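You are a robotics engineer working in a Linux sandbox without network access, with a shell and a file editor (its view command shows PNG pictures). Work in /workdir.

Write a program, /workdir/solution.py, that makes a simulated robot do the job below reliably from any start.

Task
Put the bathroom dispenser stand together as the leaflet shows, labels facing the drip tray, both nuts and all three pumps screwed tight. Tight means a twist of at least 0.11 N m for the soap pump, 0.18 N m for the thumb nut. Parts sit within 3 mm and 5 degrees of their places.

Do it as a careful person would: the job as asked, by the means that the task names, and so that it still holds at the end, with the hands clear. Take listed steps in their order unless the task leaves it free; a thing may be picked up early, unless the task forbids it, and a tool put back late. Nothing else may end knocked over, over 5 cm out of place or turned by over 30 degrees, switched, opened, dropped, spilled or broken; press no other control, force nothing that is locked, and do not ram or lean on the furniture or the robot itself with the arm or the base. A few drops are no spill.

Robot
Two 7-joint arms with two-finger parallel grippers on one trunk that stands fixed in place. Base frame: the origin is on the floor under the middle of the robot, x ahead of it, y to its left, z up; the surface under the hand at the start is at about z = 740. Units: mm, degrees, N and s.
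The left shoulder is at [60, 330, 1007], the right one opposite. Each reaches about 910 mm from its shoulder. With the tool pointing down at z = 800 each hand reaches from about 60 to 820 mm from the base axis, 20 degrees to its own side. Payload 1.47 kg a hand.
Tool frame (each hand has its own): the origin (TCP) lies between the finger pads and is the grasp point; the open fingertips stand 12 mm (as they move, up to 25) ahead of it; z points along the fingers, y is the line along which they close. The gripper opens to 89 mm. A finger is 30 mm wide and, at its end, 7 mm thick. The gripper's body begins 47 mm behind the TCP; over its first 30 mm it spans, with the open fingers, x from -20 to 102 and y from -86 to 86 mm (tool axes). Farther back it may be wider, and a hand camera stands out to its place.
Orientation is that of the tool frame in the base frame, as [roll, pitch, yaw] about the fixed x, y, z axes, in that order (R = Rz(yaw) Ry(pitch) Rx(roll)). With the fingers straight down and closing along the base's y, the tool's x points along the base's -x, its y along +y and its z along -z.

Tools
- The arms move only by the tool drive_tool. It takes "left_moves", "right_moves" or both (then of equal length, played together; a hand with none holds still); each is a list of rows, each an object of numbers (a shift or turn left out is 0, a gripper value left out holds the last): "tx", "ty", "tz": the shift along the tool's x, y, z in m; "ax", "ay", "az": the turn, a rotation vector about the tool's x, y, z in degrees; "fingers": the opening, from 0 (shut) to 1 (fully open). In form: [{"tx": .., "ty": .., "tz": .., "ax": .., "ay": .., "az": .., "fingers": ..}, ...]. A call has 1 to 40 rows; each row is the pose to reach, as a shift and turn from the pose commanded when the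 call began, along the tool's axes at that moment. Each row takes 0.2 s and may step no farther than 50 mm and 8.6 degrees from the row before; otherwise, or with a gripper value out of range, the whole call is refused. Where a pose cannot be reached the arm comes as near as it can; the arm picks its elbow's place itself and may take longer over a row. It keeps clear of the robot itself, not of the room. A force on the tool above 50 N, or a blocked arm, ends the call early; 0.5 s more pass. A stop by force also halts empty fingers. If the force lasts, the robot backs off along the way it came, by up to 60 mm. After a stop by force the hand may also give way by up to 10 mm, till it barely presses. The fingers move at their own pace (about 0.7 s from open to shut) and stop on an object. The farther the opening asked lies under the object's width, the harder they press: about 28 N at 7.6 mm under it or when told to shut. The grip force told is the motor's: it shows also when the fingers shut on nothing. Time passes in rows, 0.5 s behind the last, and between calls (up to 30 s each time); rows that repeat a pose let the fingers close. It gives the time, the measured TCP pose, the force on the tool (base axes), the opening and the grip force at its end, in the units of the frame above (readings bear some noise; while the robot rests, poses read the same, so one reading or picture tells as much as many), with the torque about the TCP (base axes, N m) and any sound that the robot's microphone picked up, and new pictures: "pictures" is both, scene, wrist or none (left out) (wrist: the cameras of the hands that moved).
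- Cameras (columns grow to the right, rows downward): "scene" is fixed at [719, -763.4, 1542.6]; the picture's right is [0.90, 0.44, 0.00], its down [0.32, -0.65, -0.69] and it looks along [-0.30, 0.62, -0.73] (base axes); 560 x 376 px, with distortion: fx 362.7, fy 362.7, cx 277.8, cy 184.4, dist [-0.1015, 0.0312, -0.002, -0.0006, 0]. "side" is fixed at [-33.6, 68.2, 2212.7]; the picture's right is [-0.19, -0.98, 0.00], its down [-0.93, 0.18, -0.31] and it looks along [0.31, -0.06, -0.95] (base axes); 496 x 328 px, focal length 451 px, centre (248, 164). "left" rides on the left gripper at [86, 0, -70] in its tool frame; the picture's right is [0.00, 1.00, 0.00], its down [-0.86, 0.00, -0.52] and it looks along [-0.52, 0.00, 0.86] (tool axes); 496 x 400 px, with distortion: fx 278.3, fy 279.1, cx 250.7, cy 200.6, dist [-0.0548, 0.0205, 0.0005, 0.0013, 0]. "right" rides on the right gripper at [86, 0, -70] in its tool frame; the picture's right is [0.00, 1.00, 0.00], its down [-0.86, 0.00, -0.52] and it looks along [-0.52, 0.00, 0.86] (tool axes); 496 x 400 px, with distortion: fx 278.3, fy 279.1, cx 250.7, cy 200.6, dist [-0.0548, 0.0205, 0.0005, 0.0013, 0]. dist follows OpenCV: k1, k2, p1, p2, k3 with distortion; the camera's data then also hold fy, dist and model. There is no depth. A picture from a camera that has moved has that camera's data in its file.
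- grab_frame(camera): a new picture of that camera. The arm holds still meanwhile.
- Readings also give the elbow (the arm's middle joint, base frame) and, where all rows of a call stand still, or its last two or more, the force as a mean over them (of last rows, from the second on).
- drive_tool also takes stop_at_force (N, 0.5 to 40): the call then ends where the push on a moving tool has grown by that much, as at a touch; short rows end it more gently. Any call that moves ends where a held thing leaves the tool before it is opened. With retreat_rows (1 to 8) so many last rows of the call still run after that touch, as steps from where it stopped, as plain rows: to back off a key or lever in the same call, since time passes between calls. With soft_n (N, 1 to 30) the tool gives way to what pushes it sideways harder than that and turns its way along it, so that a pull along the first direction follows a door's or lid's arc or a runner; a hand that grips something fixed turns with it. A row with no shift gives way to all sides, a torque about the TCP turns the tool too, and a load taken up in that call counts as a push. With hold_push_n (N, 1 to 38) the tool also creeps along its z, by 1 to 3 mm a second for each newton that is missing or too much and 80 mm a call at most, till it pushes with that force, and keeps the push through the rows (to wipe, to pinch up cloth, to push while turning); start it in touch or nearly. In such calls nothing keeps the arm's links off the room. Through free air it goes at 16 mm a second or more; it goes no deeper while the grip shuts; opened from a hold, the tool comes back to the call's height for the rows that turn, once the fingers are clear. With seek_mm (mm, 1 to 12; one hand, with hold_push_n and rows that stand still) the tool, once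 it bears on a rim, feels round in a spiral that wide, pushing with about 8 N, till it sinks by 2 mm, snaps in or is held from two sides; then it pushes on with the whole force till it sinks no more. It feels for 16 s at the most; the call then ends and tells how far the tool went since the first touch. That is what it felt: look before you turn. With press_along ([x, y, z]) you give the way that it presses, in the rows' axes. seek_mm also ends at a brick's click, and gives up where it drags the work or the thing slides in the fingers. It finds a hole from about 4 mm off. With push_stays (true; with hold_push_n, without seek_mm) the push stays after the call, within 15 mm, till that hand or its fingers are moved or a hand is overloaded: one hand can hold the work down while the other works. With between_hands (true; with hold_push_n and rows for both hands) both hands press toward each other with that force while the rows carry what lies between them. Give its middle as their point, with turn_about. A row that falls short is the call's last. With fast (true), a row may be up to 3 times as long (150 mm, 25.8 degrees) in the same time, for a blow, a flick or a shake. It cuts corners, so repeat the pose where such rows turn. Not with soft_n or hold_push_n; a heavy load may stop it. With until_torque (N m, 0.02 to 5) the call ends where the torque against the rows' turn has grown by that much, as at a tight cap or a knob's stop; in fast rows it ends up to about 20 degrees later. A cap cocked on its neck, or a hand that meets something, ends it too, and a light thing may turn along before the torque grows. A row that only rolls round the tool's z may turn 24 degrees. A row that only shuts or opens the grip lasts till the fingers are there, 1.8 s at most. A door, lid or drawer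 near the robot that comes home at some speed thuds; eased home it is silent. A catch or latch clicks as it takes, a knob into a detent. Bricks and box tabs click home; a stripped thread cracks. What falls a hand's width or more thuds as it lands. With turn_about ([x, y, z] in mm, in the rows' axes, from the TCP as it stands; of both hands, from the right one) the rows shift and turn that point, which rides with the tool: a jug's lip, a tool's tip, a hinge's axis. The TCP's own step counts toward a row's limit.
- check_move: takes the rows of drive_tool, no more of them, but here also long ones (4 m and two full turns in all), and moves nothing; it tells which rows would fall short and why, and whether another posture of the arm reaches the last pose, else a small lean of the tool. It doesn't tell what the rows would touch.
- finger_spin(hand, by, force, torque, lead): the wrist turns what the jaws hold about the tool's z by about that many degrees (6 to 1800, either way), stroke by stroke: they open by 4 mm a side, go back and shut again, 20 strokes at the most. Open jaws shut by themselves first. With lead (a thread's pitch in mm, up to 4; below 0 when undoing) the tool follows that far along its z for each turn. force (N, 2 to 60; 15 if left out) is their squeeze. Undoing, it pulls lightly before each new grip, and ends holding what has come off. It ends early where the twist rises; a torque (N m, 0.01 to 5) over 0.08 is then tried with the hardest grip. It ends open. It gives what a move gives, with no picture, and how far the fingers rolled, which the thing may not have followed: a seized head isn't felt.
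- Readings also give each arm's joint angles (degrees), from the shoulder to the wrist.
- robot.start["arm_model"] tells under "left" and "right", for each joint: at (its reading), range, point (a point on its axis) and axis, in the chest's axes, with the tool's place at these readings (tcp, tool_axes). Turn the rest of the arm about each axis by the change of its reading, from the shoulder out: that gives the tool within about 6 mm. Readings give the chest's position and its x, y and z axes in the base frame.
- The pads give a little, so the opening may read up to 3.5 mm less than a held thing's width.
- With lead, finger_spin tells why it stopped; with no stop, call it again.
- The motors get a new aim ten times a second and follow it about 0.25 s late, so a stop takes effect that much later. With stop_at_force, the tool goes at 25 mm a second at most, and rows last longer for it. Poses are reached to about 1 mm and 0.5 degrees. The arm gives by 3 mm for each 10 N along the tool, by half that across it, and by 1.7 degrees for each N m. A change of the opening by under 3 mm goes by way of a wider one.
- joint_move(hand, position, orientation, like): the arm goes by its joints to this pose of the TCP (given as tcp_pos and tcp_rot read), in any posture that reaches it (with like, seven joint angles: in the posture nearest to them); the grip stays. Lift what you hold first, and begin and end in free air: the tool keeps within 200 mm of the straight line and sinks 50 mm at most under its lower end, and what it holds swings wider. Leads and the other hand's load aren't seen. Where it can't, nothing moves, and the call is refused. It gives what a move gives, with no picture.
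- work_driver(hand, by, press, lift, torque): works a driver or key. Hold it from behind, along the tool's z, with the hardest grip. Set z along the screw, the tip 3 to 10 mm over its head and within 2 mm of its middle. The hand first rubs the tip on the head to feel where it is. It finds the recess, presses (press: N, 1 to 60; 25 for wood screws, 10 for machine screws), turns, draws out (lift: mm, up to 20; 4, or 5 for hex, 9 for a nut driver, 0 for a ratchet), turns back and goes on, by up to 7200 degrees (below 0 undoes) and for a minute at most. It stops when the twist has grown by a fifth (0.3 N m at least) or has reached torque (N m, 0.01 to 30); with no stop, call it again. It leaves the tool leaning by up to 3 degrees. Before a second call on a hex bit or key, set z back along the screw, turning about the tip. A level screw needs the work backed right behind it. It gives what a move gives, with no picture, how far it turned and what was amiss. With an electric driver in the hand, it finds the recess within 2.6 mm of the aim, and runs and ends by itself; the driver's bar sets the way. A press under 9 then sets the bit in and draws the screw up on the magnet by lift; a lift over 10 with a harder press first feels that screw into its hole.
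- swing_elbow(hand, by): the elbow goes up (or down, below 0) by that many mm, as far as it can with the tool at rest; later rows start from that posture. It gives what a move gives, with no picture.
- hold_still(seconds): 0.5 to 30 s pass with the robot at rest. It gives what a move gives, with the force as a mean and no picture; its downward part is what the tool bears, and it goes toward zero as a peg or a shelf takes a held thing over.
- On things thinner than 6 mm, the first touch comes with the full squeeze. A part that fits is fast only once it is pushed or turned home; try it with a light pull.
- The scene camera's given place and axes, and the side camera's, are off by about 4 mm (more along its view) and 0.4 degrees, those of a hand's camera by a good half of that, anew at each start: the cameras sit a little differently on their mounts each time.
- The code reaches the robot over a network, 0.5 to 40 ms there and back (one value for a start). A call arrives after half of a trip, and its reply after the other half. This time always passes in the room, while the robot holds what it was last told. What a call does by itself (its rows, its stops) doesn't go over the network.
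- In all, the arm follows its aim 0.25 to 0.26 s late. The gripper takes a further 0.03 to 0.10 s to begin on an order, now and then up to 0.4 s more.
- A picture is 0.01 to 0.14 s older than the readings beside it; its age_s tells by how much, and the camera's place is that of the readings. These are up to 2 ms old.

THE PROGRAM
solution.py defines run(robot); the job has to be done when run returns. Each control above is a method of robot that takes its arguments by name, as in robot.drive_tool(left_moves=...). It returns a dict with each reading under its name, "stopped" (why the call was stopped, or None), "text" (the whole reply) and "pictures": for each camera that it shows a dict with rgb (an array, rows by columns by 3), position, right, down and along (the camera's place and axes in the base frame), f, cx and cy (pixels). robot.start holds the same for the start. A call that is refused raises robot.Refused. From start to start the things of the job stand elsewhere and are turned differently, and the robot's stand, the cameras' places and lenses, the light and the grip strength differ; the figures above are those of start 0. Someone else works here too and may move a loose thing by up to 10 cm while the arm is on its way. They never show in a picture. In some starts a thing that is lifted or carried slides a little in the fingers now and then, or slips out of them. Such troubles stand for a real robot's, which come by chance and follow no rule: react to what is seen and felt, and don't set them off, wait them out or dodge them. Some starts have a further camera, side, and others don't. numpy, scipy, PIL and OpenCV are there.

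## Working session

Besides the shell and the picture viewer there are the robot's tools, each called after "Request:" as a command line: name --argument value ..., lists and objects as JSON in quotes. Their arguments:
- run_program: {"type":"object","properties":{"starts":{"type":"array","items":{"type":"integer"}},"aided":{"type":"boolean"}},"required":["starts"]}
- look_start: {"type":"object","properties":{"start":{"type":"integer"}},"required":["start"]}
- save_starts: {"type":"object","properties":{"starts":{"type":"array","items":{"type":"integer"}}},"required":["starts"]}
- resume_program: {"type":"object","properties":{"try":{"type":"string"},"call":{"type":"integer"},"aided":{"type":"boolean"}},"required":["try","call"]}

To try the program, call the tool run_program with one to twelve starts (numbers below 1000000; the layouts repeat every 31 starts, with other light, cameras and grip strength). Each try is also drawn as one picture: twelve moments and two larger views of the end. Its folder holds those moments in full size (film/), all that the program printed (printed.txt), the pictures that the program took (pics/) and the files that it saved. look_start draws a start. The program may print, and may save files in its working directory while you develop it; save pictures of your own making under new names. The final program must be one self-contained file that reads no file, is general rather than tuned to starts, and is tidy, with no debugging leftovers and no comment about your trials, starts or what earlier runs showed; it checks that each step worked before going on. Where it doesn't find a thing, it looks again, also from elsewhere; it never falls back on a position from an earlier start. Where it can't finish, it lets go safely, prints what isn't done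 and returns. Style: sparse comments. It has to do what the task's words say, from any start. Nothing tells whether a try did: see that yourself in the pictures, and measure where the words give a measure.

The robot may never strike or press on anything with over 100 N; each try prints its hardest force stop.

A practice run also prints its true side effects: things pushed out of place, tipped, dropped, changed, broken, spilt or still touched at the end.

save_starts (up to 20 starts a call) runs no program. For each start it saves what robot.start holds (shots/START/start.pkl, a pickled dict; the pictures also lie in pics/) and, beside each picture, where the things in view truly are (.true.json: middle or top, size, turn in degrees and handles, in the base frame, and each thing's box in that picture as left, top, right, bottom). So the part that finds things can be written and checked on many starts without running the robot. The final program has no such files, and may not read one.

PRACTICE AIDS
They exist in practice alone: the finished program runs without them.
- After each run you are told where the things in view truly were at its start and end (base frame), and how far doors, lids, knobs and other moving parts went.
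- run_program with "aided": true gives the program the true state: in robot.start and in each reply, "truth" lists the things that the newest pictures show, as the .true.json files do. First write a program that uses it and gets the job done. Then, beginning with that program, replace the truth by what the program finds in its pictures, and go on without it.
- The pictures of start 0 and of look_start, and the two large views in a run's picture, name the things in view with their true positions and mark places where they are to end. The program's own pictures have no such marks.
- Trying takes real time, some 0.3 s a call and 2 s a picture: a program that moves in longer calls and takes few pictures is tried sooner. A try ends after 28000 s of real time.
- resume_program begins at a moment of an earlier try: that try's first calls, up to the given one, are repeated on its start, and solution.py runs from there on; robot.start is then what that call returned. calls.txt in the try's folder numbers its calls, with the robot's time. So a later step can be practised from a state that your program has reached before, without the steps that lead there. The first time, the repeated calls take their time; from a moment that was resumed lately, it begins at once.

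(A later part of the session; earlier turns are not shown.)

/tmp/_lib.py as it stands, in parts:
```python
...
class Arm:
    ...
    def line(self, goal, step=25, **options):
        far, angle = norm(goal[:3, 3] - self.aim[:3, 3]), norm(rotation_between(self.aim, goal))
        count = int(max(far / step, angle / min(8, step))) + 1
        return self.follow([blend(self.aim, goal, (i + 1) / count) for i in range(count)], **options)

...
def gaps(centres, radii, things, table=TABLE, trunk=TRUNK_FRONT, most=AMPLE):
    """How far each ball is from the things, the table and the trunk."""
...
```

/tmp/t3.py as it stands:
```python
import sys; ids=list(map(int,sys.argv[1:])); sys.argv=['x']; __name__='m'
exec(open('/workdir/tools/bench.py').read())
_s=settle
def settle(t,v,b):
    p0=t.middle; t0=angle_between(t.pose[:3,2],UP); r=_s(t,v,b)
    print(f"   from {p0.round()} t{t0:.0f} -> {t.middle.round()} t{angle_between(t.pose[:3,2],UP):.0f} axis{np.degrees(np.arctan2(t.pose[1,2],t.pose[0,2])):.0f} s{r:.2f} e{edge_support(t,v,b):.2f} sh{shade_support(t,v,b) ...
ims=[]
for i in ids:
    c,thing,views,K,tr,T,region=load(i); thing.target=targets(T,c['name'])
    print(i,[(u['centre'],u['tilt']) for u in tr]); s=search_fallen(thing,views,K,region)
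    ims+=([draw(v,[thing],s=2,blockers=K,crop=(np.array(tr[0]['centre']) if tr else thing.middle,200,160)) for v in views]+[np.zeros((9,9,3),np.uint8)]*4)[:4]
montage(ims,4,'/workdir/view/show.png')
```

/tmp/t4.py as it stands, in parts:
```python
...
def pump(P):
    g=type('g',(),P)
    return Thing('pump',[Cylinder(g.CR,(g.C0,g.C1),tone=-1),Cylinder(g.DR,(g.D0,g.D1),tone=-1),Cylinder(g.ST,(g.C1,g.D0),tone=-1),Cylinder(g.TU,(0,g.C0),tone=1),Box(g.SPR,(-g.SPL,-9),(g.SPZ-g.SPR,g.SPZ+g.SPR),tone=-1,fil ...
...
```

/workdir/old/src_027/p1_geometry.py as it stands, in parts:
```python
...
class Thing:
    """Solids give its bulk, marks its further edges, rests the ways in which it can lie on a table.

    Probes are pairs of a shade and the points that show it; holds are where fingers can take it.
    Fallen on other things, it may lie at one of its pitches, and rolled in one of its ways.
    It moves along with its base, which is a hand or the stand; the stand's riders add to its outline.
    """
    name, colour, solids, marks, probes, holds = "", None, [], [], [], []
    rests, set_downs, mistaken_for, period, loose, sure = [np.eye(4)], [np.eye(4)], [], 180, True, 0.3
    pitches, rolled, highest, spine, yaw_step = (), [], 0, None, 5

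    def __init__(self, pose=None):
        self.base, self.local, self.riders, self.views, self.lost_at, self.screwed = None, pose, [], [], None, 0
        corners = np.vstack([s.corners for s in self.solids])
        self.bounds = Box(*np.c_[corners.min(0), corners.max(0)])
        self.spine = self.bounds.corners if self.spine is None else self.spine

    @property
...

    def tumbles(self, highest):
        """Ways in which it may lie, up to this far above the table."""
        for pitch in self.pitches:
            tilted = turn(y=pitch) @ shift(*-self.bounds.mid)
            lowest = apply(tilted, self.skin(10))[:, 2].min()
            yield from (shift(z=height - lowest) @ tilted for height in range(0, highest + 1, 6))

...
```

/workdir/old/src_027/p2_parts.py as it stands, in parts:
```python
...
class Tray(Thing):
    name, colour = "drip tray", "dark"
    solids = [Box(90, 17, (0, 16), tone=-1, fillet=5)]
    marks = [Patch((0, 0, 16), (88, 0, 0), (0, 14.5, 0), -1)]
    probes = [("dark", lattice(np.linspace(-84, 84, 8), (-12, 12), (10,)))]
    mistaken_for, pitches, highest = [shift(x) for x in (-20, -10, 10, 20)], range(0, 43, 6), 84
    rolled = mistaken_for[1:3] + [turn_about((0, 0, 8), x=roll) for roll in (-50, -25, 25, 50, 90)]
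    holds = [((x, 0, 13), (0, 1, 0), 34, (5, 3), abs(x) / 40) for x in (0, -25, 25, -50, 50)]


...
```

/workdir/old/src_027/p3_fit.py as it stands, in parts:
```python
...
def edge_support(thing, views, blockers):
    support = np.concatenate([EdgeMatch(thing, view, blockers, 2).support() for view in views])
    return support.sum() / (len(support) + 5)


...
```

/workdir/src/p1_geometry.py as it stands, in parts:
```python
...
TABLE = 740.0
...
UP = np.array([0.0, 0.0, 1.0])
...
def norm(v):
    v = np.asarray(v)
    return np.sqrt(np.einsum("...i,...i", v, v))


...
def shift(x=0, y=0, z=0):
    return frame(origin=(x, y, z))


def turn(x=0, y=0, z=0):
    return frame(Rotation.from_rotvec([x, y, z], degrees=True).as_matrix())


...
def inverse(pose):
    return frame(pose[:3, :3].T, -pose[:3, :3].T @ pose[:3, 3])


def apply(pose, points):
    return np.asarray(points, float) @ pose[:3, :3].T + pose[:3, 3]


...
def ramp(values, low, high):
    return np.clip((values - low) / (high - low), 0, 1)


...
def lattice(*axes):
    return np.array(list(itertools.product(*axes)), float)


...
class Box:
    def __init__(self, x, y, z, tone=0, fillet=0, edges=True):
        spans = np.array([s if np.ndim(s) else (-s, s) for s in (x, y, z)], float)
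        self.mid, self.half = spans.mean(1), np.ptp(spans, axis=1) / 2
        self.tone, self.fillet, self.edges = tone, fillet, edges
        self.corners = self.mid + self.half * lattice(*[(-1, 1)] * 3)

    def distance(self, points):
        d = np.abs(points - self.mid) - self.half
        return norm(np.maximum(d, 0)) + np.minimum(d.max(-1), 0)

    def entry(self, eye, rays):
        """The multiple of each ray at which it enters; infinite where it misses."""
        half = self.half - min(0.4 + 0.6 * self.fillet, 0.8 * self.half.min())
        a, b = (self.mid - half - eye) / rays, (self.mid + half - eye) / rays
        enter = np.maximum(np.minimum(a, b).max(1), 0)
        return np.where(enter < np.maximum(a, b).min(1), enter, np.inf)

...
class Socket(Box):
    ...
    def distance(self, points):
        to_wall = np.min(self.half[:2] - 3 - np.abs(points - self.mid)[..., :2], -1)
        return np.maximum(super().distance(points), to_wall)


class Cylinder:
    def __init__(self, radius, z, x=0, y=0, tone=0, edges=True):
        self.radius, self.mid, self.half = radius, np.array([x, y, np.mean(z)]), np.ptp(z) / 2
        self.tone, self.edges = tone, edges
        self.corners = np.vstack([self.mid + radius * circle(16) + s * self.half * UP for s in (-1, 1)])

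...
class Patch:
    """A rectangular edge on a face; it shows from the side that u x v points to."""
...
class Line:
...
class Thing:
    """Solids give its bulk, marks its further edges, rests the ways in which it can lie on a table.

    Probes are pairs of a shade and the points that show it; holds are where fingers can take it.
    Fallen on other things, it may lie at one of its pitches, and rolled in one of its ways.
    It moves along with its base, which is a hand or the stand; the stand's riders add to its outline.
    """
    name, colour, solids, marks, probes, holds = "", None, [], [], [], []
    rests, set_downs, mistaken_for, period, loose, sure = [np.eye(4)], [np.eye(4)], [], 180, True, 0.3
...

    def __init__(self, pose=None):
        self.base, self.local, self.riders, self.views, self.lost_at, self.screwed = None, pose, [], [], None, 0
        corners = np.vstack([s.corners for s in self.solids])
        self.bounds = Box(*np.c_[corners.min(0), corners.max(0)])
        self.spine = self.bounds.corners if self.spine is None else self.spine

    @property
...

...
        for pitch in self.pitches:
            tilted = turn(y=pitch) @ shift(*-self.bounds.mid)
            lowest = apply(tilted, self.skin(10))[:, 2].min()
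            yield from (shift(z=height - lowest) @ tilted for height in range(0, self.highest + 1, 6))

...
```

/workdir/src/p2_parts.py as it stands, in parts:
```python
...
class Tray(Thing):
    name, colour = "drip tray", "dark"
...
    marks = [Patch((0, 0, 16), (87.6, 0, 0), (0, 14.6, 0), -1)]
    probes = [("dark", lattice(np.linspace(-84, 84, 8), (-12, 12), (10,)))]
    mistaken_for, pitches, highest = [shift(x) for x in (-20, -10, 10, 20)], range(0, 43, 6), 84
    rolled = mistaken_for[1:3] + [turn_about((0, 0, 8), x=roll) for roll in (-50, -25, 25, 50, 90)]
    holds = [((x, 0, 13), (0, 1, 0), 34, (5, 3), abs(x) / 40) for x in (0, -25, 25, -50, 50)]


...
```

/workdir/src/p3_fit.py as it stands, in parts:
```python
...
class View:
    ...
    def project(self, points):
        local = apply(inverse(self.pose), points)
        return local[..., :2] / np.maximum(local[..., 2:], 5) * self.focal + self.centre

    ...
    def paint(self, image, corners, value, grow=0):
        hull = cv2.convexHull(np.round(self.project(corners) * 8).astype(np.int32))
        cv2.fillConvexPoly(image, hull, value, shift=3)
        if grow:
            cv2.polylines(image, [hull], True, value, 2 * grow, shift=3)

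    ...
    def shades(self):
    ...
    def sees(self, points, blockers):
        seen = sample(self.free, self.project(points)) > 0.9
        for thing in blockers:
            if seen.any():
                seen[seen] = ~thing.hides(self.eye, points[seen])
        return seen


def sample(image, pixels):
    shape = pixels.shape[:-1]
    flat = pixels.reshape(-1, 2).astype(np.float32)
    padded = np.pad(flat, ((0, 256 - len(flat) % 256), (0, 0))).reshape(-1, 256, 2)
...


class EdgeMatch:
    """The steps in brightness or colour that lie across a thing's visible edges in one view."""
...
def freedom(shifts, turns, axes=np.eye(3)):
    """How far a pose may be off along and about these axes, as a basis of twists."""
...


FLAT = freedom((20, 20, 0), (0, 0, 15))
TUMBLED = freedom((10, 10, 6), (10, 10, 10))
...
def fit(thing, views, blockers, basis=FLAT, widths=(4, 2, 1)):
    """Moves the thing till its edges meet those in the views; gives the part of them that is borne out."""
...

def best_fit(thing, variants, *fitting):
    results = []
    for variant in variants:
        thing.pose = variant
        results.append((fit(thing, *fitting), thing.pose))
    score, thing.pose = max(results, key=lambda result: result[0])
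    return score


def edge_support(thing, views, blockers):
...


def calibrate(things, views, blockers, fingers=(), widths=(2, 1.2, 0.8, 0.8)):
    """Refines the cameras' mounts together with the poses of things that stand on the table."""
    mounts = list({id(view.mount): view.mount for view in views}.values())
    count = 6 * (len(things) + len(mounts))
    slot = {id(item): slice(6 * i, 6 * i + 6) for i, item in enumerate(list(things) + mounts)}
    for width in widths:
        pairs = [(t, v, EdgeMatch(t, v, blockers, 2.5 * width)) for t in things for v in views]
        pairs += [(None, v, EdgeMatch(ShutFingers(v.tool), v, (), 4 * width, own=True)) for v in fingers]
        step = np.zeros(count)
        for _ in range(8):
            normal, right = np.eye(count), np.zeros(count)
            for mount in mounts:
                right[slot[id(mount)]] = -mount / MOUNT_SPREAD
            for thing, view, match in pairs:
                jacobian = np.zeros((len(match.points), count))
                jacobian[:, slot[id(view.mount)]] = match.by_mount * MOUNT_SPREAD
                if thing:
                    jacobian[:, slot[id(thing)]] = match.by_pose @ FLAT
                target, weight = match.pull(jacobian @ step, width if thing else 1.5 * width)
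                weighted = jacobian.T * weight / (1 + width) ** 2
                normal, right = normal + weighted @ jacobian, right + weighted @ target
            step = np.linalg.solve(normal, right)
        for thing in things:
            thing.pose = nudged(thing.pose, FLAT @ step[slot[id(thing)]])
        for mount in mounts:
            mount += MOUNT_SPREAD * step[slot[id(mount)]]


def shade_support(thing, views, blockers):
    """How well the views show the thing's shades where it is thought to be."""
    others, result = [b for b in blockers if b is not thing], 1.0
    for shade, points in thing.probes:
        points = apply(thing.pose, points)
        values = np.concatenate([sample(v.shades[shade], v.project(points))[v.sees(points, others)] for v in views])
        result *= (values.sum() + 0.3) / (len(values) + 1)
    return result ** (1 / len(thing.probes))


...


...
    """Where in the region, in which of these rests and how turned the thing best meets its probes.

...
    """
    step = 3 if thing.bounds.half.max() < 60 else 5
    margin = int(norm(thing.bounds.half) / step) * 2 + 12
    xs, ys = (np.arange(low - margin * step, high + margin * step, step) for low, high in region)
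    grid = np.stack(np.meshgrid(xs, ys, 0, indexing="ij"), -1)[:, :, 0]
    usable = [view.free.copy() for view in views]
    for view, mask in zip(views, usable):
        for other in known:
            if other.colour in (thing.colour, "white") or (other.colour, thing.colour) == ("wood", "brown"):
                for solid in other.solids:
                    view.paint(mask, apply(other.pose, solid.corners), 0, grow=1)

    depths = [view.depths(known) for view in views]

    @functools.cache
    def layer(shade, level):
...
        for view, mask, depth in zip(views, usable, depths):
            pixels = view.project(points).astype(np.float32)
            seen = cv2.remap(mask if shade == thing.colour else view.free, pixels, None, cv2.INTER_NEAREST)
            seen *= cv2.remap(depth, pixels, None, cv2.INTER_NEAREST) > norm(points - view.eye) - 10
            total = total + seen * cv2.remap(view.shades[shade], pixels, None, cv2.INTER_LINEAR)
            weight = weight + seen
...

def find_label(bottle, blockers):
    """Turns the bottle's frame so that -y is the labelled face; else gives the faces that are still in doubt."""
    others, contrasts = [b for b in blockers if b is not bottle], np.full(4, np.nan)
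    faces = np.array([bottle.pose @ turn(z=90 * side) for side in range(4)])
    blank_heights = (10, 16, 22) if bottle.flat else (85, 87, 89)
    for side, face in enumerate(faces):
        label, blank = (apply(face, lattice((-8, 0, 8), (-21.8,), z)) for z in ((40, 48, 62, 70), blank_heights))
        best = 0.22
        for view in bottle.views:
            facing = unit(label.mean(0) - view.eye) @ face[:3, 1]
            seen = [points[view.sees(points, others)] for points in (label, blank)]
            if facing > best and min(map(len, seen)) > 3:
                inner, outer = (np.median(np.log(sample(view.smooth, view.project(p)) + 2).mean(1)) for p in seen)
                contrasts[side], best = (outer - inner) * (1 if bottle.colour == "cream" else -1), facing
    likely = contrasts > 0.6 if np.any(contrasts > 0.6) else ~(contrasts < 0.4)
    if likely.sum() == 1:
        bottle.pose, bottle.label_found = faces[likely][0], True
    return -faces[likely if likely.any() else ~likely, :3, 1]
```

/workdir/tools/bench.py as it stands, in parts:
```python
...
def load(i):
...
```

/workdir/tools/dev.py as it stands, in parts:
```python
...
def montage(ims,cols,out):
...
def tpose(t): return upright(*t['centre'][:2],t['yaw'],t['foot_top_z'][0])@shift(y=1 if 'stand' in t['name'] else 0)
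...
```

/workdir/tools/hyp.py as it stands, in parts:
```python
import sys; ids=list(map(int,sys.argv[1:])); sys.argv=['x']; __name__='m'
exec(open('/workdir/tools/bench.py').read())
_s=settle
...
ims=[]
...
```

View /workdir/view/show.png

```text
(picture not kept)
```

```bash
cd /workdir; python3 - <<'EOF'
import re
p='src/p3_fit.py'; s=open(p).read()
a=s.index('def shade_support'); b=s.index('def find_label')
new='''def shade_support(thing, views, blockers):
    """How well the views show the thing's shades where it is thought to be."""
    others, result = [b for b in blockers if b is not thing], 1.0
    for shade, points in thing.probes:
        points = apply(thing.pose, points)
        values = np.concatenate([sample(v.shades[shade], v.project(points))[v.sees(points, others)] for v in views])
        result *= (values.sum() + 0.3) / (len(values) + 1)
    return result ** (1 / len(thing.probes))


def support(thing, views, blockers):
    return edge_support(thing, views, blockers) * np.sqrt(shade_support(thing, views, blockers))


def likely_poses(thing, rests, views, known, region, count, doubt):
    """Where in the region, in which of these rests and how turned the thing best meets its probes.

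    Doubt is the weight, counted in views, that speaks against every place.
    """
    step = 3 if thing.bounds.half.max() < 60 else 5
    margin = int(norm(thing.bounds.half) / step) * 2 + 12
    xs, ys = (np.arange(low - margin * step, high + margin * step, step) for low, high in region)
    grid = np.stack(np.meshgrid(xs, ys, 0, indexing="ij"), -1)[:, :, 0]
    usable = [view.free.copy() for view in views]
    for view, mask in zip(views, usable):
        for other in known:
            if other.colour in (thing.colour, "white") or (other.colour, thing.colour) == ("wood", "brown"):
                for solid in other.solids:
                    view.paint(mask, apply(other.pose, solid.corners), 0, grow=1)

    depths = [view.depths(known) for view in views]

    @functools.cache
    def layer(shade, level):
        total, weight, points = 0.1, doubt, grid + (TABLE + 5 * level) * UP
        for view, mask, depth in zip(views, usable, depths):
            pixels = view.project(points).astype(np.float32)
            seen = cv2.remap(mask if shade == thing.colour else view.free, pixels, None, cv2.INTER_NEAREST)
            seen *= cv2.remap(depth, pixels, None, cv2.INTER_NEAREST) > norm(points - view.eye) - 10
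            total = total + seen * cv2.remap(view.shades[shade], pixels, None, cv2.INTER_LINEAR)
            weight = weight + seen
        return total / weight

    def strip(image, i, j):
        return image[margin + i:len(xs) - margin + i, margin + j:len(ys) - margin + j]

    floor = np.full(grid.shape[:2], TABLE)
    for other in known:
        for solid in other.solids:
            corners = apply(other.pose, solid.corners)
            hull = cv2.convexHull(((corners[:, :2] - grid[0, 0, :2]) / step).astype(np.int32)[:, ::-1].copy())
            floor = np.maximum(floor, cv2.fillConvexPoly(np.zeros_like(floor), hull, corners[:, 2].max()))
    floor = strip(ndimage.maximum_filter(floor, 2 * int(norm(thing.bounds.half) / step) + 1), 0, 0)

    poses, best = [], np.zeros(floor.shape, np.float32)
    which = np.zeros(best.shape, int)
    for rest in rests:
        period = thing.period if rest[2, 2] > 0.999 else 360
        borne = floor > TABLE + apply(rest, thing.skin(10))[:, 2].min() - 15
        for yaw in np.arange(0, period, thing.yaw_step) if borne.any() else ():
            poses.append(turn(z=yaw) @ rest)
            score = borne
            for shade, points in thing.probes:
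                cells = np.round(apply(poses[-1], points) / [step, step, 5]).astype(int).tolist()
                score = score * sum(strip(layer(shade, k), i, j) for i, j, k in cells) / len(cells)
            which[score > best], best = len(poses) - 1, np.maximum(best, score)
    peaks = np.argwhere((best == ndimage.maximum_filter(best, 7)) & (best > 0.2 ** len(thing.probes)))
    peaks = sorted(map(tuple, peaks), key=lambda cell: -best[cell])[:count]
    return [shift(*(strip(grid, 0, 0)[cell] + TABLE * UP)) @ poses[which[cell]] for cell in peaks]


def spout_turns(pump, views, blockers):
    """The two turns of a pump about its axis that put the spout on something dark."""
    poses = [pump.pose @ turn(z=roll) for roll in range(0, 360, 10)]
    tips = np.array([apply(pose, lattice((0,), (-20, -25, -30), (96,))) for pose in poses])
    dark = sum(sample(view.shades["dark"] * view.free, view.project(tips)).sum(1) for view in views)
    room = [tips[..., 2] - TABLE] + [other.distance(tips) for other in blockers if other is not pump]
    dark = (dark + 0.1) * (np.min(room, (0, 2)) > -3)
    dark = dark * (dark >= ndimage.maximum_filter1d(dark, 7, mode="wrap"))
    return [poses[i] for i in np.argsort(-dark)[:2]]


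def settle(thing, views, blockers):
    """Fits the thing from where it roughly is; gives how well edges and shades bear the result out."""
    if isinstance(thing, Pump):
        fit(thing, views, blockers, TUMBLED, (6, 3))
        best_fit(thing, spout_turns(thing, views, blockers), views, blockers, TUMBLED, (3, 1.5, 1))
    else:
        moves, basis = (thing.mistaken_for, FLAT) if thing.flat else (thing.rolled, TUMBLED)
        best_fit(thing, [thing.pose] + [thing.pose @ move for move in moves], views, blockers, basis, (6, 3, 1.5, 1))
    return support(thing, views, blockers)


def settle_upright(thing, poses, views, blockers):
    """Fits the thing in a seat, where it can only shift and turn a little."""
    if isinstance(thing, Pump):
        thing.pose = poses[0]
        poses = spout_turns(thing, views, blockers)
    basis = freedom((1.5, 1.5, 1), (0, 0, 15 if isinstance(thing, Pump) else 2))
    best_fit(thing, poses, views, blockers, basis, (4, 2, 1))
    return support(thing, views, blockers)


def unsteadiness(thing, known):
    """From 0 to 1, as the thing would float, or be sunk in the table or in another thing."""
    skin = apply(thing.pose, thing.skin(6))
    solid = [other for other in known if not (isinstance(other, Bottle) and isinstance(thing, (Bar, Pump)))]
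    return ramp(max(gaps(skin, 0, known).min(), -np.percentile(gaps(skin, 0, solid), 3)), 2, 8)


def search(thing, views, known, region, count=5):
    """Puts the thing where the views show it best, resting on the table; gives how sure that is."""
    results = [(0, None)]
    for thing.pose in likely_poses(thing, thing.rests, views, known, region, count, 0.3):
        showing = [view for view in views if view.sees(thing.corners, ()).any()]
        if showing:
            score = settle(thing, showing, known + thing.riders)
            core = apply(thing.pose, [solid.mid for solid in thing.solids[:2]])
            if all(other.distance(core).min() > -1 for other in known):
                results.append((score, thing.pose))
    score, thing.pose = max(results, key=lambda result: result[0])
    return score


def search_fallen(thing, views, known, region):
    """The same for a thing that may lie anyhow, on others or in its seat, which takes two views to tell."""
    def judge(score, bonus):
        shown = sum(view.sees(apply(thing.pose, thing.skin(20)), known).mean() for view in views)
        results.append(((score + bonus) * ramp(shown, 0.7, 1.7) * (1 - 0.6 * unsteadiness(thing, known)), thing.pose))

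    results, poses = [(0, None)], likely_poses(thing, thing.rests, views, known, region, 3, 1)
    poses += likely_poses(thing, thing.tumbles(), views, known, region, 6, 1.5)
    if thing.target is not None:
        seat = thing.target.poses[0]
        for depth in {0, thing.target.sink / 2, thing.target.sink}:
            judge(settle_upright(thing, [shift(z=-depth) @ seat], views, known), 0.06)
        poses += [shift(z=4) @ seat] + [shift(z=10) @ seat @ turn(z=yaw) @ turn(x=20) for yaw in range(0, 360, 90)]
    for thing.pose in poses:
        score = settle(thing, views, known)
        judge(score, 0.03 * thing.flat)
    score, thing.pose = max(results, key=lambda result: result[0])
    return score


'''
s=s[:a]+new+s[b:]
s=s.replace('''        results.append((fit(thing, *fitting), thing.pose))
    support, thing.pose = max(results, key=lambda result: result[0])
    return support''','''        results.append((fit(thing, *fitting), thing.pose))
    score, thing.pose = max(results, key=lambda result: result[0])
    return score''').replace('''    support = np.concatenate([EdgeMatch(thing, view, blockers, 2).support() for view in views])
    return support.sum() / (len(support) + 5)''','''    shares = np.concatenate([EdgeMatch(thing, view, blockers, 2).support() for view in views])
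    return shares.sum() / (len(shares) + 5)''')
open(p,'w').write(s)
p='src/p1_geometry.py'; s=open(p).read()
s=s.replace('''    def tumbles(self, highest):
        """Ways in which it may lie, up to this far above the table."""''','''    def tumbles(self):
        """Ways in which it may lie on other things."""''').replace("range(0, highest + 1, 6)","range(0, self.highest + 1, 6)")
s=s.replace("pitches, rolled, highest, spine, yaw_step = (), [], 0, None, 5","pitches, rolled, highest, spine, yaw_step, target = (), [], 0, None, 5, None")
open(p,'w').write(s)
p='src/p2_parts.py'; s=open(p).read()
s=s.replace("solids = [Box(90, 17, (0, 16), tone=-1, fillet=5)]","solids = [Box(89.6, 16.2, (0, 15.5), tone=-1, fillet=1.2)]").replace("Patch((0, 0, 16), (88, 0, 0), (0, 14.5, 0), -1)","Patch((0, 0, 16), (87.6, 0, 0), (0, 14.6, 0), -1)")
open(p,'w').write(s)
EOF
sed -i 's/s=search(thing,views,K,region,highest=thing.highest)/s=search_fallen(thing,views,K,region)/' tools/bench.py /tmp/t3.py; cp /tmp/t3.py tools/hyp.py
export OMP_NUM_THREADS=1 OPENBLAS_NUM_THREADS=1; (time python3 tools/bench.py) > view/b1.txt 2>&1; cat view/b1.txt | sed 's/  */ /g'
```

```text
 0 65 v3 tray s0.73* [581 57 761] t11 y93 | [583 57 760] t0 y-87 e2 16s
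 1 65 v3 tray s0.39* [545 95 807] t86 y46 | [583 57 760] t0 y-87 e71 BAD 14s
 4 65 v4 nut s0.74* [498 -23 749] t0 y-0 | [498 -24 749] t0 y34 e1 5s
 6 65 v4 pump s0.73* [ 505 -186 752] t90 y141 | [ 504 -186 752] t90 y140 e1 17s
 7 65 v4 pump s0.73* [718 310 759] t101 y-55 | [720 309 758] t102 y-61 e2 17s
 8 65 v4 pump s0.68* [719 310 759] t102 y-63 | [720 309 758] t102 y-61 e2 14s
 9 65 v4 pump s0.69* [470 305 758] t101 y57 | [470 304 758] t102 y60 e1 18s
 10 65 v4 pump s0.72* [470 305 759] t103 y59 | [470 304 758] t102 y60 e1 15s
 11 65 v3 pump s0.66* [ 482 -273 772] t101 y-37 | [ 482 -274 771] t102 y-37 e2 14s
 12 65 v4 pump s0.71* [ 482 -273 771] t102 y-37 | [ 482 -274 771] t102 y-37 e1 16s
 13 65 v3 pump s0.69* [ 537 -292 760] t103 y-151 | [ 539 -293 758] t102 y-152 e3 13s
 14 65 v4 pump s0.65* [ 379 -197 758] t102 y110 | [ 379 -196 758] t102 y100 e1 16s
 15 65 v4 pump s0.73* [ 379 -196 759] t102 y101 | [ 379 -196 758] t102 y100 e1 15s
 16 65 v3 pump s0.25 [662 37 789] t90 y179 | [643 10 855] t17 y65 e74 MISS 15s
 20 65 v4 pump s0.24 [644 37 829] t15 y178 | [643 10 855] t17 y65 e38 MISS 19s
 21 68 v4 tray s0.67* [ 430 -134 748] t0 y86 | [ 430 -134 748] t0 y-94 e0 21s
 22 68 v3 tray s0.77* [ 429 -134 748] t0 y86 | [ 430 -134 748] t0 y-94 e1 14s
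 23 68 v4 tray s0.66* [ 470 -122 748] t0 y87 | [ 470 -122 748] t0 y-93 e0 19s
 24 68 v3 tray s0.75* [ 469 -122 748] t0 y87 | [ 470 -122 748] t0 y-93 e1 16s
 25 68 v4 shamp s0.56* [521 188 761] t90 y109 | [521 187 762] t90 y100 e1 12s
 26 68 v3 shamp s0.55* [521 188 761] t90 y-80 | [521 187 762] t90 y100 e1 9s
 27 68 v4 nut s0.55* [553 23 865] t20 y-1 | [553 23 866] t28 y85 e1 7s
 28 68 v3 nut s0.38 [ 514 -134 786] t87 y121 | [553 26 867] t54 y75 e183 MISS 6s
 32 68 v3 pump s0.27 [568 -48 812] t76 y21 16s
 33 68 v3 pump s0.73* [ 507 -395 759] t102 y47 | [ 505 -395 758] t102 y48 e2 14s
 34 68 v3 pump s0.19 [ 496 -104 784] t102 y-174 | [-719 -546 18] t102 y-166 e1503 MISS 16s
 38 68 v3 pump s0.25 [ 556 -128 776] t35 y144 | [-719 -546 18] t102 y-166 e1541 MISS 16s
 39 68 v3 pump s0.66* [438 -66 759] t103 y-90 | [438 -67 758] t102 y-85 e2 16s
 40 68 v3 pump s0.69* [438 -66 759] t103 y-87 | [438 -67 758] t102 y-85 e1 15s
 41 68 v3 pump s0.69* [439 10 758] t102 y23 | [438 10 758] t102 y24 e1 16s
 42 68 v4 pump s0.67* [439 10 759] t103 y25 | [438 10 758] t102 y24 e1 18s
 43 68 v4 tray s0.67* [ 594 -113 766] t143 y-92 | [ 594 -113 765] t0 y-93 e2 BAD 16s
 44 68 v3 tray s0.68* [ 595 -113 765] t0 y88 | [ 594 -113 765] t0 y-93 e1 15s
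 48 68 v3 tray s0.67* [ 585 -112 765] t7 y83 | [ 585 -111 765] t9 y-97 e1 16s
 49 68 v3 tray s0.73* [ 585 -111 765] t165 y83 | [ 585 -111 765] t9 y-97 e0 BAD 15s
 50 75 v3 tray s0.63* [501 53 765] t142 y31 | [502 51 760] t0 y-149 e5 BAD 16s
 51 75 v3 tray s0.52* [502 50 760] t0 y-149 SEAT | [502 51 760] t0 y-149 e1 15s
 55 75 v3 shamp s0.74* [678 -13 762] t92 y19 | [678 -13 762] t90 y-70 e1 13s
 56 75 v4 shamp s0.61* [678 -13 761] t91 y-152 | [678 -13 762] t90 y-70 e1 11s
 57 75 v4 bar s0.78* [516 144 750] t5 y5 | [516 144 750] t6 y-175 e1 25s
 58 75 v4 bar s0.79* [516 144 750] t5 y-175 | [516 144 750] t6 y-175 e0 25s
 59 75 v4 bar s0.75* [529 6 866] t6 y31 | [529 6 866] t6 y-149 e0 26s
 60 75 v4 bar s0.85* [598 -42 743] t0 y45 | none FALSE 22s
61 no base
 64 62 v4 tray s0.75* [562 -88 760] t0 y-164 SEAT | [562 -87 760] t0 y-164 e1 18s
 65 62 v4 condi s0.77* [507 110 761] t91 y-169 | [507 110 762] t90 y98 e1 19s
 66 62 v3 condi s0.72* [507 110 762] t90 y-1 | [507 110 762] t90 y98 e1 13s
 67 62 v4 condi s0.72* [480 29 760] t92 y-153 | [480 28 762] t90 y-153 e2 19s
 68 62 v4 condi s0.73* [480 28 762] t91 y-153 | [480 28 762] t90 y-153 e1 18s
 69 62 v3 nut s0.62* [ 698 -104 871] t0 y-164 SEAT | [ 698 -104 871] t0 y154 e1 5s
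 73 62 v3 nut s0.68* [ 698 -104 871] t0 y-164 SEAT | [ 698 -104 871] t0 y154 e0 5s
 74 62 v4 nut s0.61* [ 471 -302 750] t34 y120 | [ 468 -299 754] t90 y80 e6 BAD 6s
 75 62 v3 nut s0.59* [ 470 -299 749] t0 y0 | [ 468 -299 754] t90 y80 e6 BAD 4s
 76 62 v4 nut s0.45* [ 462 -186 868] t148 y150 | [ 461 -186 868] t89 y82 e1 BAD 6s
 80 62 v4 nut s0.45 [ 462 -186 869] t154 y2 | [ 461 -186 868] t89 y82 e1 MISS 6s
 81 62 v3 pump s0.24 [601 -57 759] t82 y103 | [525 -29 762] t97 y-149 e81 MISS 12s
 82 62 v4 pump s0.70* [525 -29 762] t98 y-153 | [525 -29 762] t97 y-149 e0 14s
 83 62 v4 pump s0.71* [518 52 759] t103 y-47 | [520 53 758] t102 y-43 e2 14s
 84 62 v4 pump s0.49* [ 584 -133 851] t0 y125 SEAT | [ 585 -132 851] t0 y125 e1 15s
 88 62 v4 pump s0.38 [ 585 -135 851] t0 y112 SEAT | [ 587 -136 851] t0 y125 e2 MISS 16s
 92 62 v4 pump s0.50* [ 586 -137 851] t0 y125 SEAT | [ 587 -136 851] t0 y125 e1 16s
 94 62 v3 pump s0.32 [ 587 -139 850] t0 y114 SEAT | [ 588 -137 851] t0 y114 e2 MISS 14s
 98 62 v4 pump s0.51* [ 586 -138 851] t0 y114 SEAT | [ 588 -137 851] t0 y114 e2 17s
 99 62 v3 pump s0.56* [ 587 -139 851] t0 y112 SEAT | [ 588 -138 851] t0 y113 e2 15s
103 62 v3 pump s0.55* [ 571 -101 850] t0 y97 SEAT | [ 572 -100 851] t0 y98 e2 14s
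107 62 v3 pump s0.56* [ 571 -102 850] t0 y90 SEAT | [ 572 -102 851] t0 y89 e1 13s
111 62 v3 pump s0.51* [ 570 -104 850] t0 y78 SEAT | [ 571 -104 851] t0 y78 e1 13s
115 62 v3 pump s0.57* [ 570 -105 850] t0 y74 SEAT | [ 571 -104 851] t0 y74 e1 13s
116 62 v3 pump s0.56* [ 570 -102 850] t0 y95 SEAT | [ 571 -102 851] t0 y95 e1 13s
118 62 v1 pump s0.00 | [[571, -102, 851], [490, -115, 851]] MISS 1s

real	8m27.704s
user	16m31.137s
sys	0m1.764s
```

```bash
cd /workdir; cat > /tmp/t2.py <<'EOF'
import sys; sys.argv=['x']; __name__='m'
exec(open('/workdir/tools/bench.py').read())
ims=[]
for i in (22,24,0,51):
    c,thing,views,K,tr,T,region=load(i)
    thing.pose=tpose(tr[0]); fit(thing,views,K,freedom((1,1,0),(0,0,.5)))
    for v in views:
        xs,ys=np.meshgrid(np.arange(-100,100,.25),np.arange(-22,22,.25))
        P=apply(thing.pose,np.dstack([xs,ys,0*xs+14]))
        im=np.clip((sample(v.smooth,v.project(P))[...,::-1]/255.)**.6*330,0,255).astype(np.uint8).copy()
        for x in np.arange(-7,8)*10.9: cv2.line(im,(int(400+4*x),0),(int(400+4*x),20),(0,0,255),1)
        e=apply(inverse(thing.pose),v.eye); cv2.putText(im,str(e.round().astype(int)),(5,170),0,.5,(0,255,255),1)
        ims.append(im)
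montage(ims,2,'/workdir/view/show.png')
EOF
python3 /tmp/t2.py
```

```text
(no output)
```

View /workdir/view/show.png

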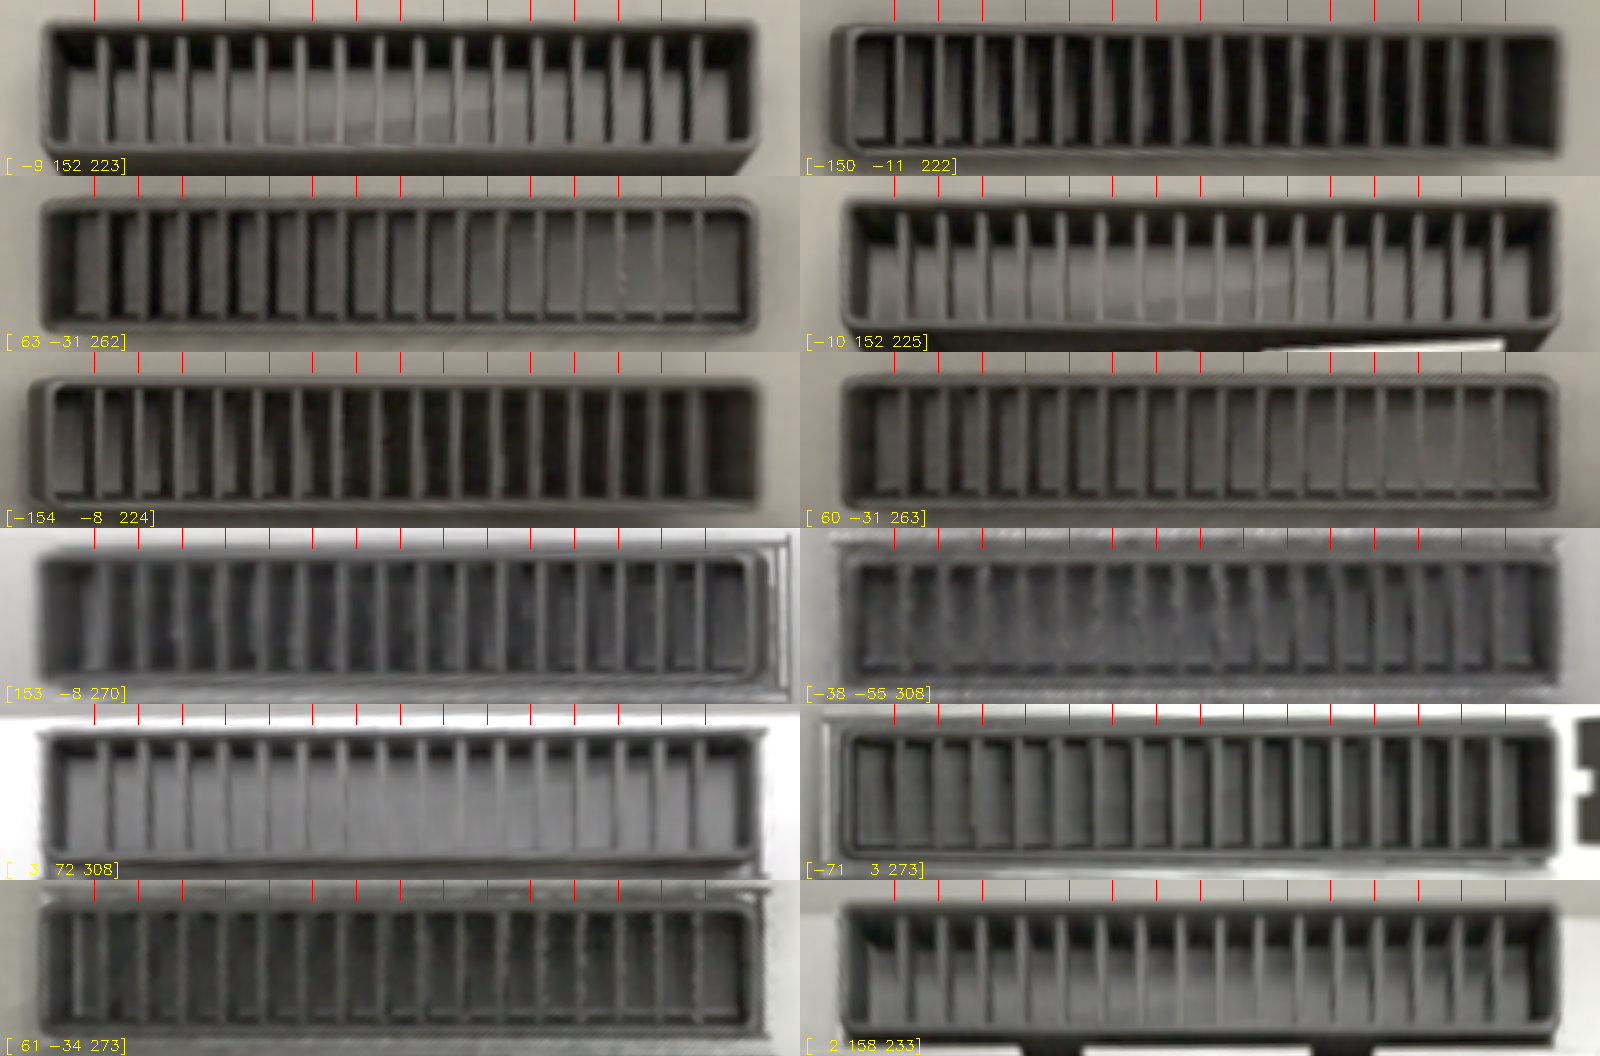

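```bash
cd /workdir; cat > /tmp/t2.py <<'EOF'
import sys; sys.argv=['x']; __name__='m'
exec(open('/workdir/tools/bench.py').read())
cs=[load(i) for i in (21,22,23,24)]
for c,thing,views,K,tr,T,region in cs:
    thing.pose=tpose(tr[0]); fit(thing,views,K)
def ev(solids,marks):
    out=[]
    for c,thing,views,K,tr,T,region in cs:
        thing.solids,thing.marks=solids,marks; out.append(edge_support(thing,views,K))
    return float(np.round(np.mean(out),2))
box=[Box(90,17,(0,3),tone=-1,fillet=.1,edges=False)]
for z in (12,13,13.5,14,14.5,15,16):
    print(z,[ev(box,[Line((x+s*w,-12,z),(x+s*w,12,z),(s,0,0),1) for x in np.arange(-7.5,8)*p for s in(-1,1)]) for p in (9.9,10) for w in (.8,1.1,1.4)])
EOF
python3 /tmp/t2.py
```

```text
12 [0.67, 0.67, 0.64, 0.7, 0.72, 0.7]
13 [0.71, 0.73, 0.71, 0.72, 0.76, 0.73]
13.5 [0.71, 0.73, 0.71, 0.71, 0.74, 0.72]
14 [0.69, 0.72, 0.7, 0.68, 0.71, 0.7]
14.5 [0.66, 0.69, 0.68, 0.64, 0.67, 0.66]
15 [0.63, 0.66, 0.65, 0.6, 0.62, 0.61]
16 [0.56, 0.59, 0.59, 0.51, 0.53, 0.54]
```

```bash
cd /workdir; python3 - <<'EOF'
p='src/p1_geometry.py'; s=open(p).read()
s=s.replace('''    def __init__(self, x, y, z, tone=0, fillet=0, edges=True):''','''    def __init__(self, x, y, z, tone=0, fillet=0, edges=True, hollow=0):''')
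s=s.replace('''        self.corners = self.mid + self.half * lattice(*[(-1, 1)] * 3)
''','''        self.corners = self.mid + self.half * lattice(*[(-1, 1)] * 3)
        opaque = self.half - min(0.4 + 0.6 * fillet, 0.8 * self.half.min())
        self.opaque = self.mid - opaque, self.mid + opaque - hollow * UP
''')
s=s.replace('''        half = self.half - min(0.4 + 0.6 * self.fillet, 0.8 * self.half.min())
        a, b = (self.mid - half - eye) / rays, (self.mid + half - eye) / rays
''','''        a, b = ((corner - eye) / rays for corner in self.opaque)
''')
open(p,'w').write(s)
p='src/p2_parts.py'; s=open(p).read()
s=s.replace("tone=-1, fillet=1.2)]","tone=-1, fillet=1.2, hollow=2)]").replace("(0, 14.6, 0), -1)]","(0, 14.6, 0), -1)] + [\n        Line((x + 1.1 * s, -10, 13), (x + 1.1 * s, 10, 13), (s, 0, 0), 1) for x in range(-75, 76, 10) for s in (-1, 1)]")
open(p,'w').write(s)
p='src/p3_fit.py'; s=open(p).read()
a=s.index('def best_fit'); b=s.index('def calibrate')
s=s[:a]+'''def best_fit(thing, variants, views, blockers, *fitting):
    results = []
    for thing.pose in variants:
        results.append((fit(thing, views, blockers, *fitting), evidence(thing, views, blockers), thing.pose))
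    score, _, thing.pose = max(results, key=lambda result: result[1])
    return score


def edge_shares(thing, views, blockers):
    return np.concatenate([EdgeMatch(thing, view, blockers, 2).support() for view in views])


def edge_support(thing, views, blockers):
    shares = edge_shares(thing, views, blockers)
    return shares.sum() / (len(shares) + 5)


def evidence(thing, views, blockers):
    """How much more of its edges is borne out than chance would give."""
    return np.sum(edge_shares(thing, views, blockers) - 0.25)


'''+s[b:]
a=s.index('    def judge'); b=s.index('def find_label')
s=s[:a]+'''    def judge(score, liking):
        shown = sum(view.sees(apply(thing.pose, thing.skin(20)), known).mean() for view in views)
        trust = liking * ramp(shown, 0.7, 1.7) * (1 - 0.6 * unsteadiness(thing, known))
        weight = evidence(thing, views, known) * np.sqrt(shade_support(thing, views, known))
        results.append((trust * weight, trust * score, thing.pose))

    results, poses = [(0, 0, None)], likely_poses(thing, thing.rests, views, known, region, 3, 1)
    poses += likely_poses(thing, thing.tumbles(), views, known, region, 6, 1.5)
    if thing.target is not None:
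        seat = thing.target.poses[0]
        for depth in {0, thing.target.sink / 2, thing.target.sink}:
            judge(settle_upright(thing, [shift(z=-depth) @ seat], views, known), 1.15)
        poses += [shift(z=4) @ seat] + [shift(z=10) @ seat @ turn(z=yaw) @ turn(x=20) for yaw in range(0, 360, 90)]
    for thing.pose in poses:
        score = settle(thing, views, known)
        judge(score, 1 + 0.05 * thing.flat)
    _, score, thing.pose = max(results, key=lambda result: result[0])
    return score


'''+s[b:]
open(p,'w').write(s)
EOF
export OMP_NUM_THREADS=1 OPENBLAS_NUM_THREADS=1; python3 tools/bench.py 0 1 43 44 48 49 50 51 64 22 | sed 's/  */ /g'; python3 tools/hyp.py 74 75 76 28 27 | cut -c1-150 | awk '/^[0-9]/ || / s0.[4-9]/'
```

```text
 0 65 v3 tray s0.70* [581 57 761] t10 y-87 | [583 57 760] t0 y-87 e2 27s
 1 65 v3 tray s0.24 [554 103 797] t45 y43 | [583 57 760] t0 y-87 e66 MISS 25s
 43 68 v4 tray s0.60* [ 595 -114 765] t1 y87 | [ 594 -113 765] t0 y-93 e1 29s
 44 68 v3 tray s0.67* [ 595 -113 765] t0 y88 | [ 594 -113 765] t0 y-93 e1 28s
 48 68 v3 tray s0.66* [ 585 -112 765] t7 y83 | [ 585 -111 765] t9 y-97 e1 29s
 49 68 v3 tray s0.66* [ 585 -111 765] t8 y83 | [ 585 -111 765] t9 y-97 e0 27s
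 50 75 v3 tray s0.66* [502 51 760] t0 y-149 SEAT | [502 51 760] t0 y-149 e1 30s
 51 75 v3 tray s0.62* [502 51 760] t0 y-149 SEAT | [502 51 760] t0 y-149 e1 31s
 64 62 v4 tray s0.91* [563 -87 760] t0 y-164 SEAT | [562 -87 760] t0 y-164 e1 44s
 22 68 v3 tray s0.81* [ 429 -134 748] t0 y86 | [ 430 -134 748] t0 y-94 e1 31s
74 [([468.0, -299.0, 754.0], 90)]
   from [ 470. -303.  749.] t0 -> [ 470. -300.  749.] t0 axis0 s0.44 e0.49 sh0.79 u0.00 [0.32, 0.0, 0.39, 0.55]
   from [ 470. -300.  757.] t30 -> [ 471. -302.  750.] t34 axis124 s0.61 e0.65 sh0.88 u0.00 [0.41, 0.0, 0.64, 0.57]
75 [([468.0, -299.0, 754.0], 90)]
   from [ 471. -301.  749.] t0 -> [ 470. -299.  749.] t0 axis0 s0.56 e0.58 sh0.93 u0.00 [0.56, 0.52, 0.51]
   from [ 471. -298.  751.] t30 -> [ 470. -299.  751.] t167 axis148 s0.50 e0.52 sh0.94 u0.00 [0.48, 0.39, 0.56]
76 [([461.0, -186.0, 868.0], 89)]
   from [ 464. -183.  865.] t30 -> [ 462. -186.  868.] t148 axis-19 s0.45 e0.50 sh0.81 u0.00 [0.35, 0.42, 0.61, 0.48]
28 [([553.0, 26.0, 867.0], 54)]
27 [([553.0, 23.0, 866.0], 28)]
   from [553.  23. 863.] t0 -> [553.  23. 865.] t20 axis20 s0.55 e0.59 sh0.88 u0.00 [0.57, 0.57, 0.38, 0.63]
```

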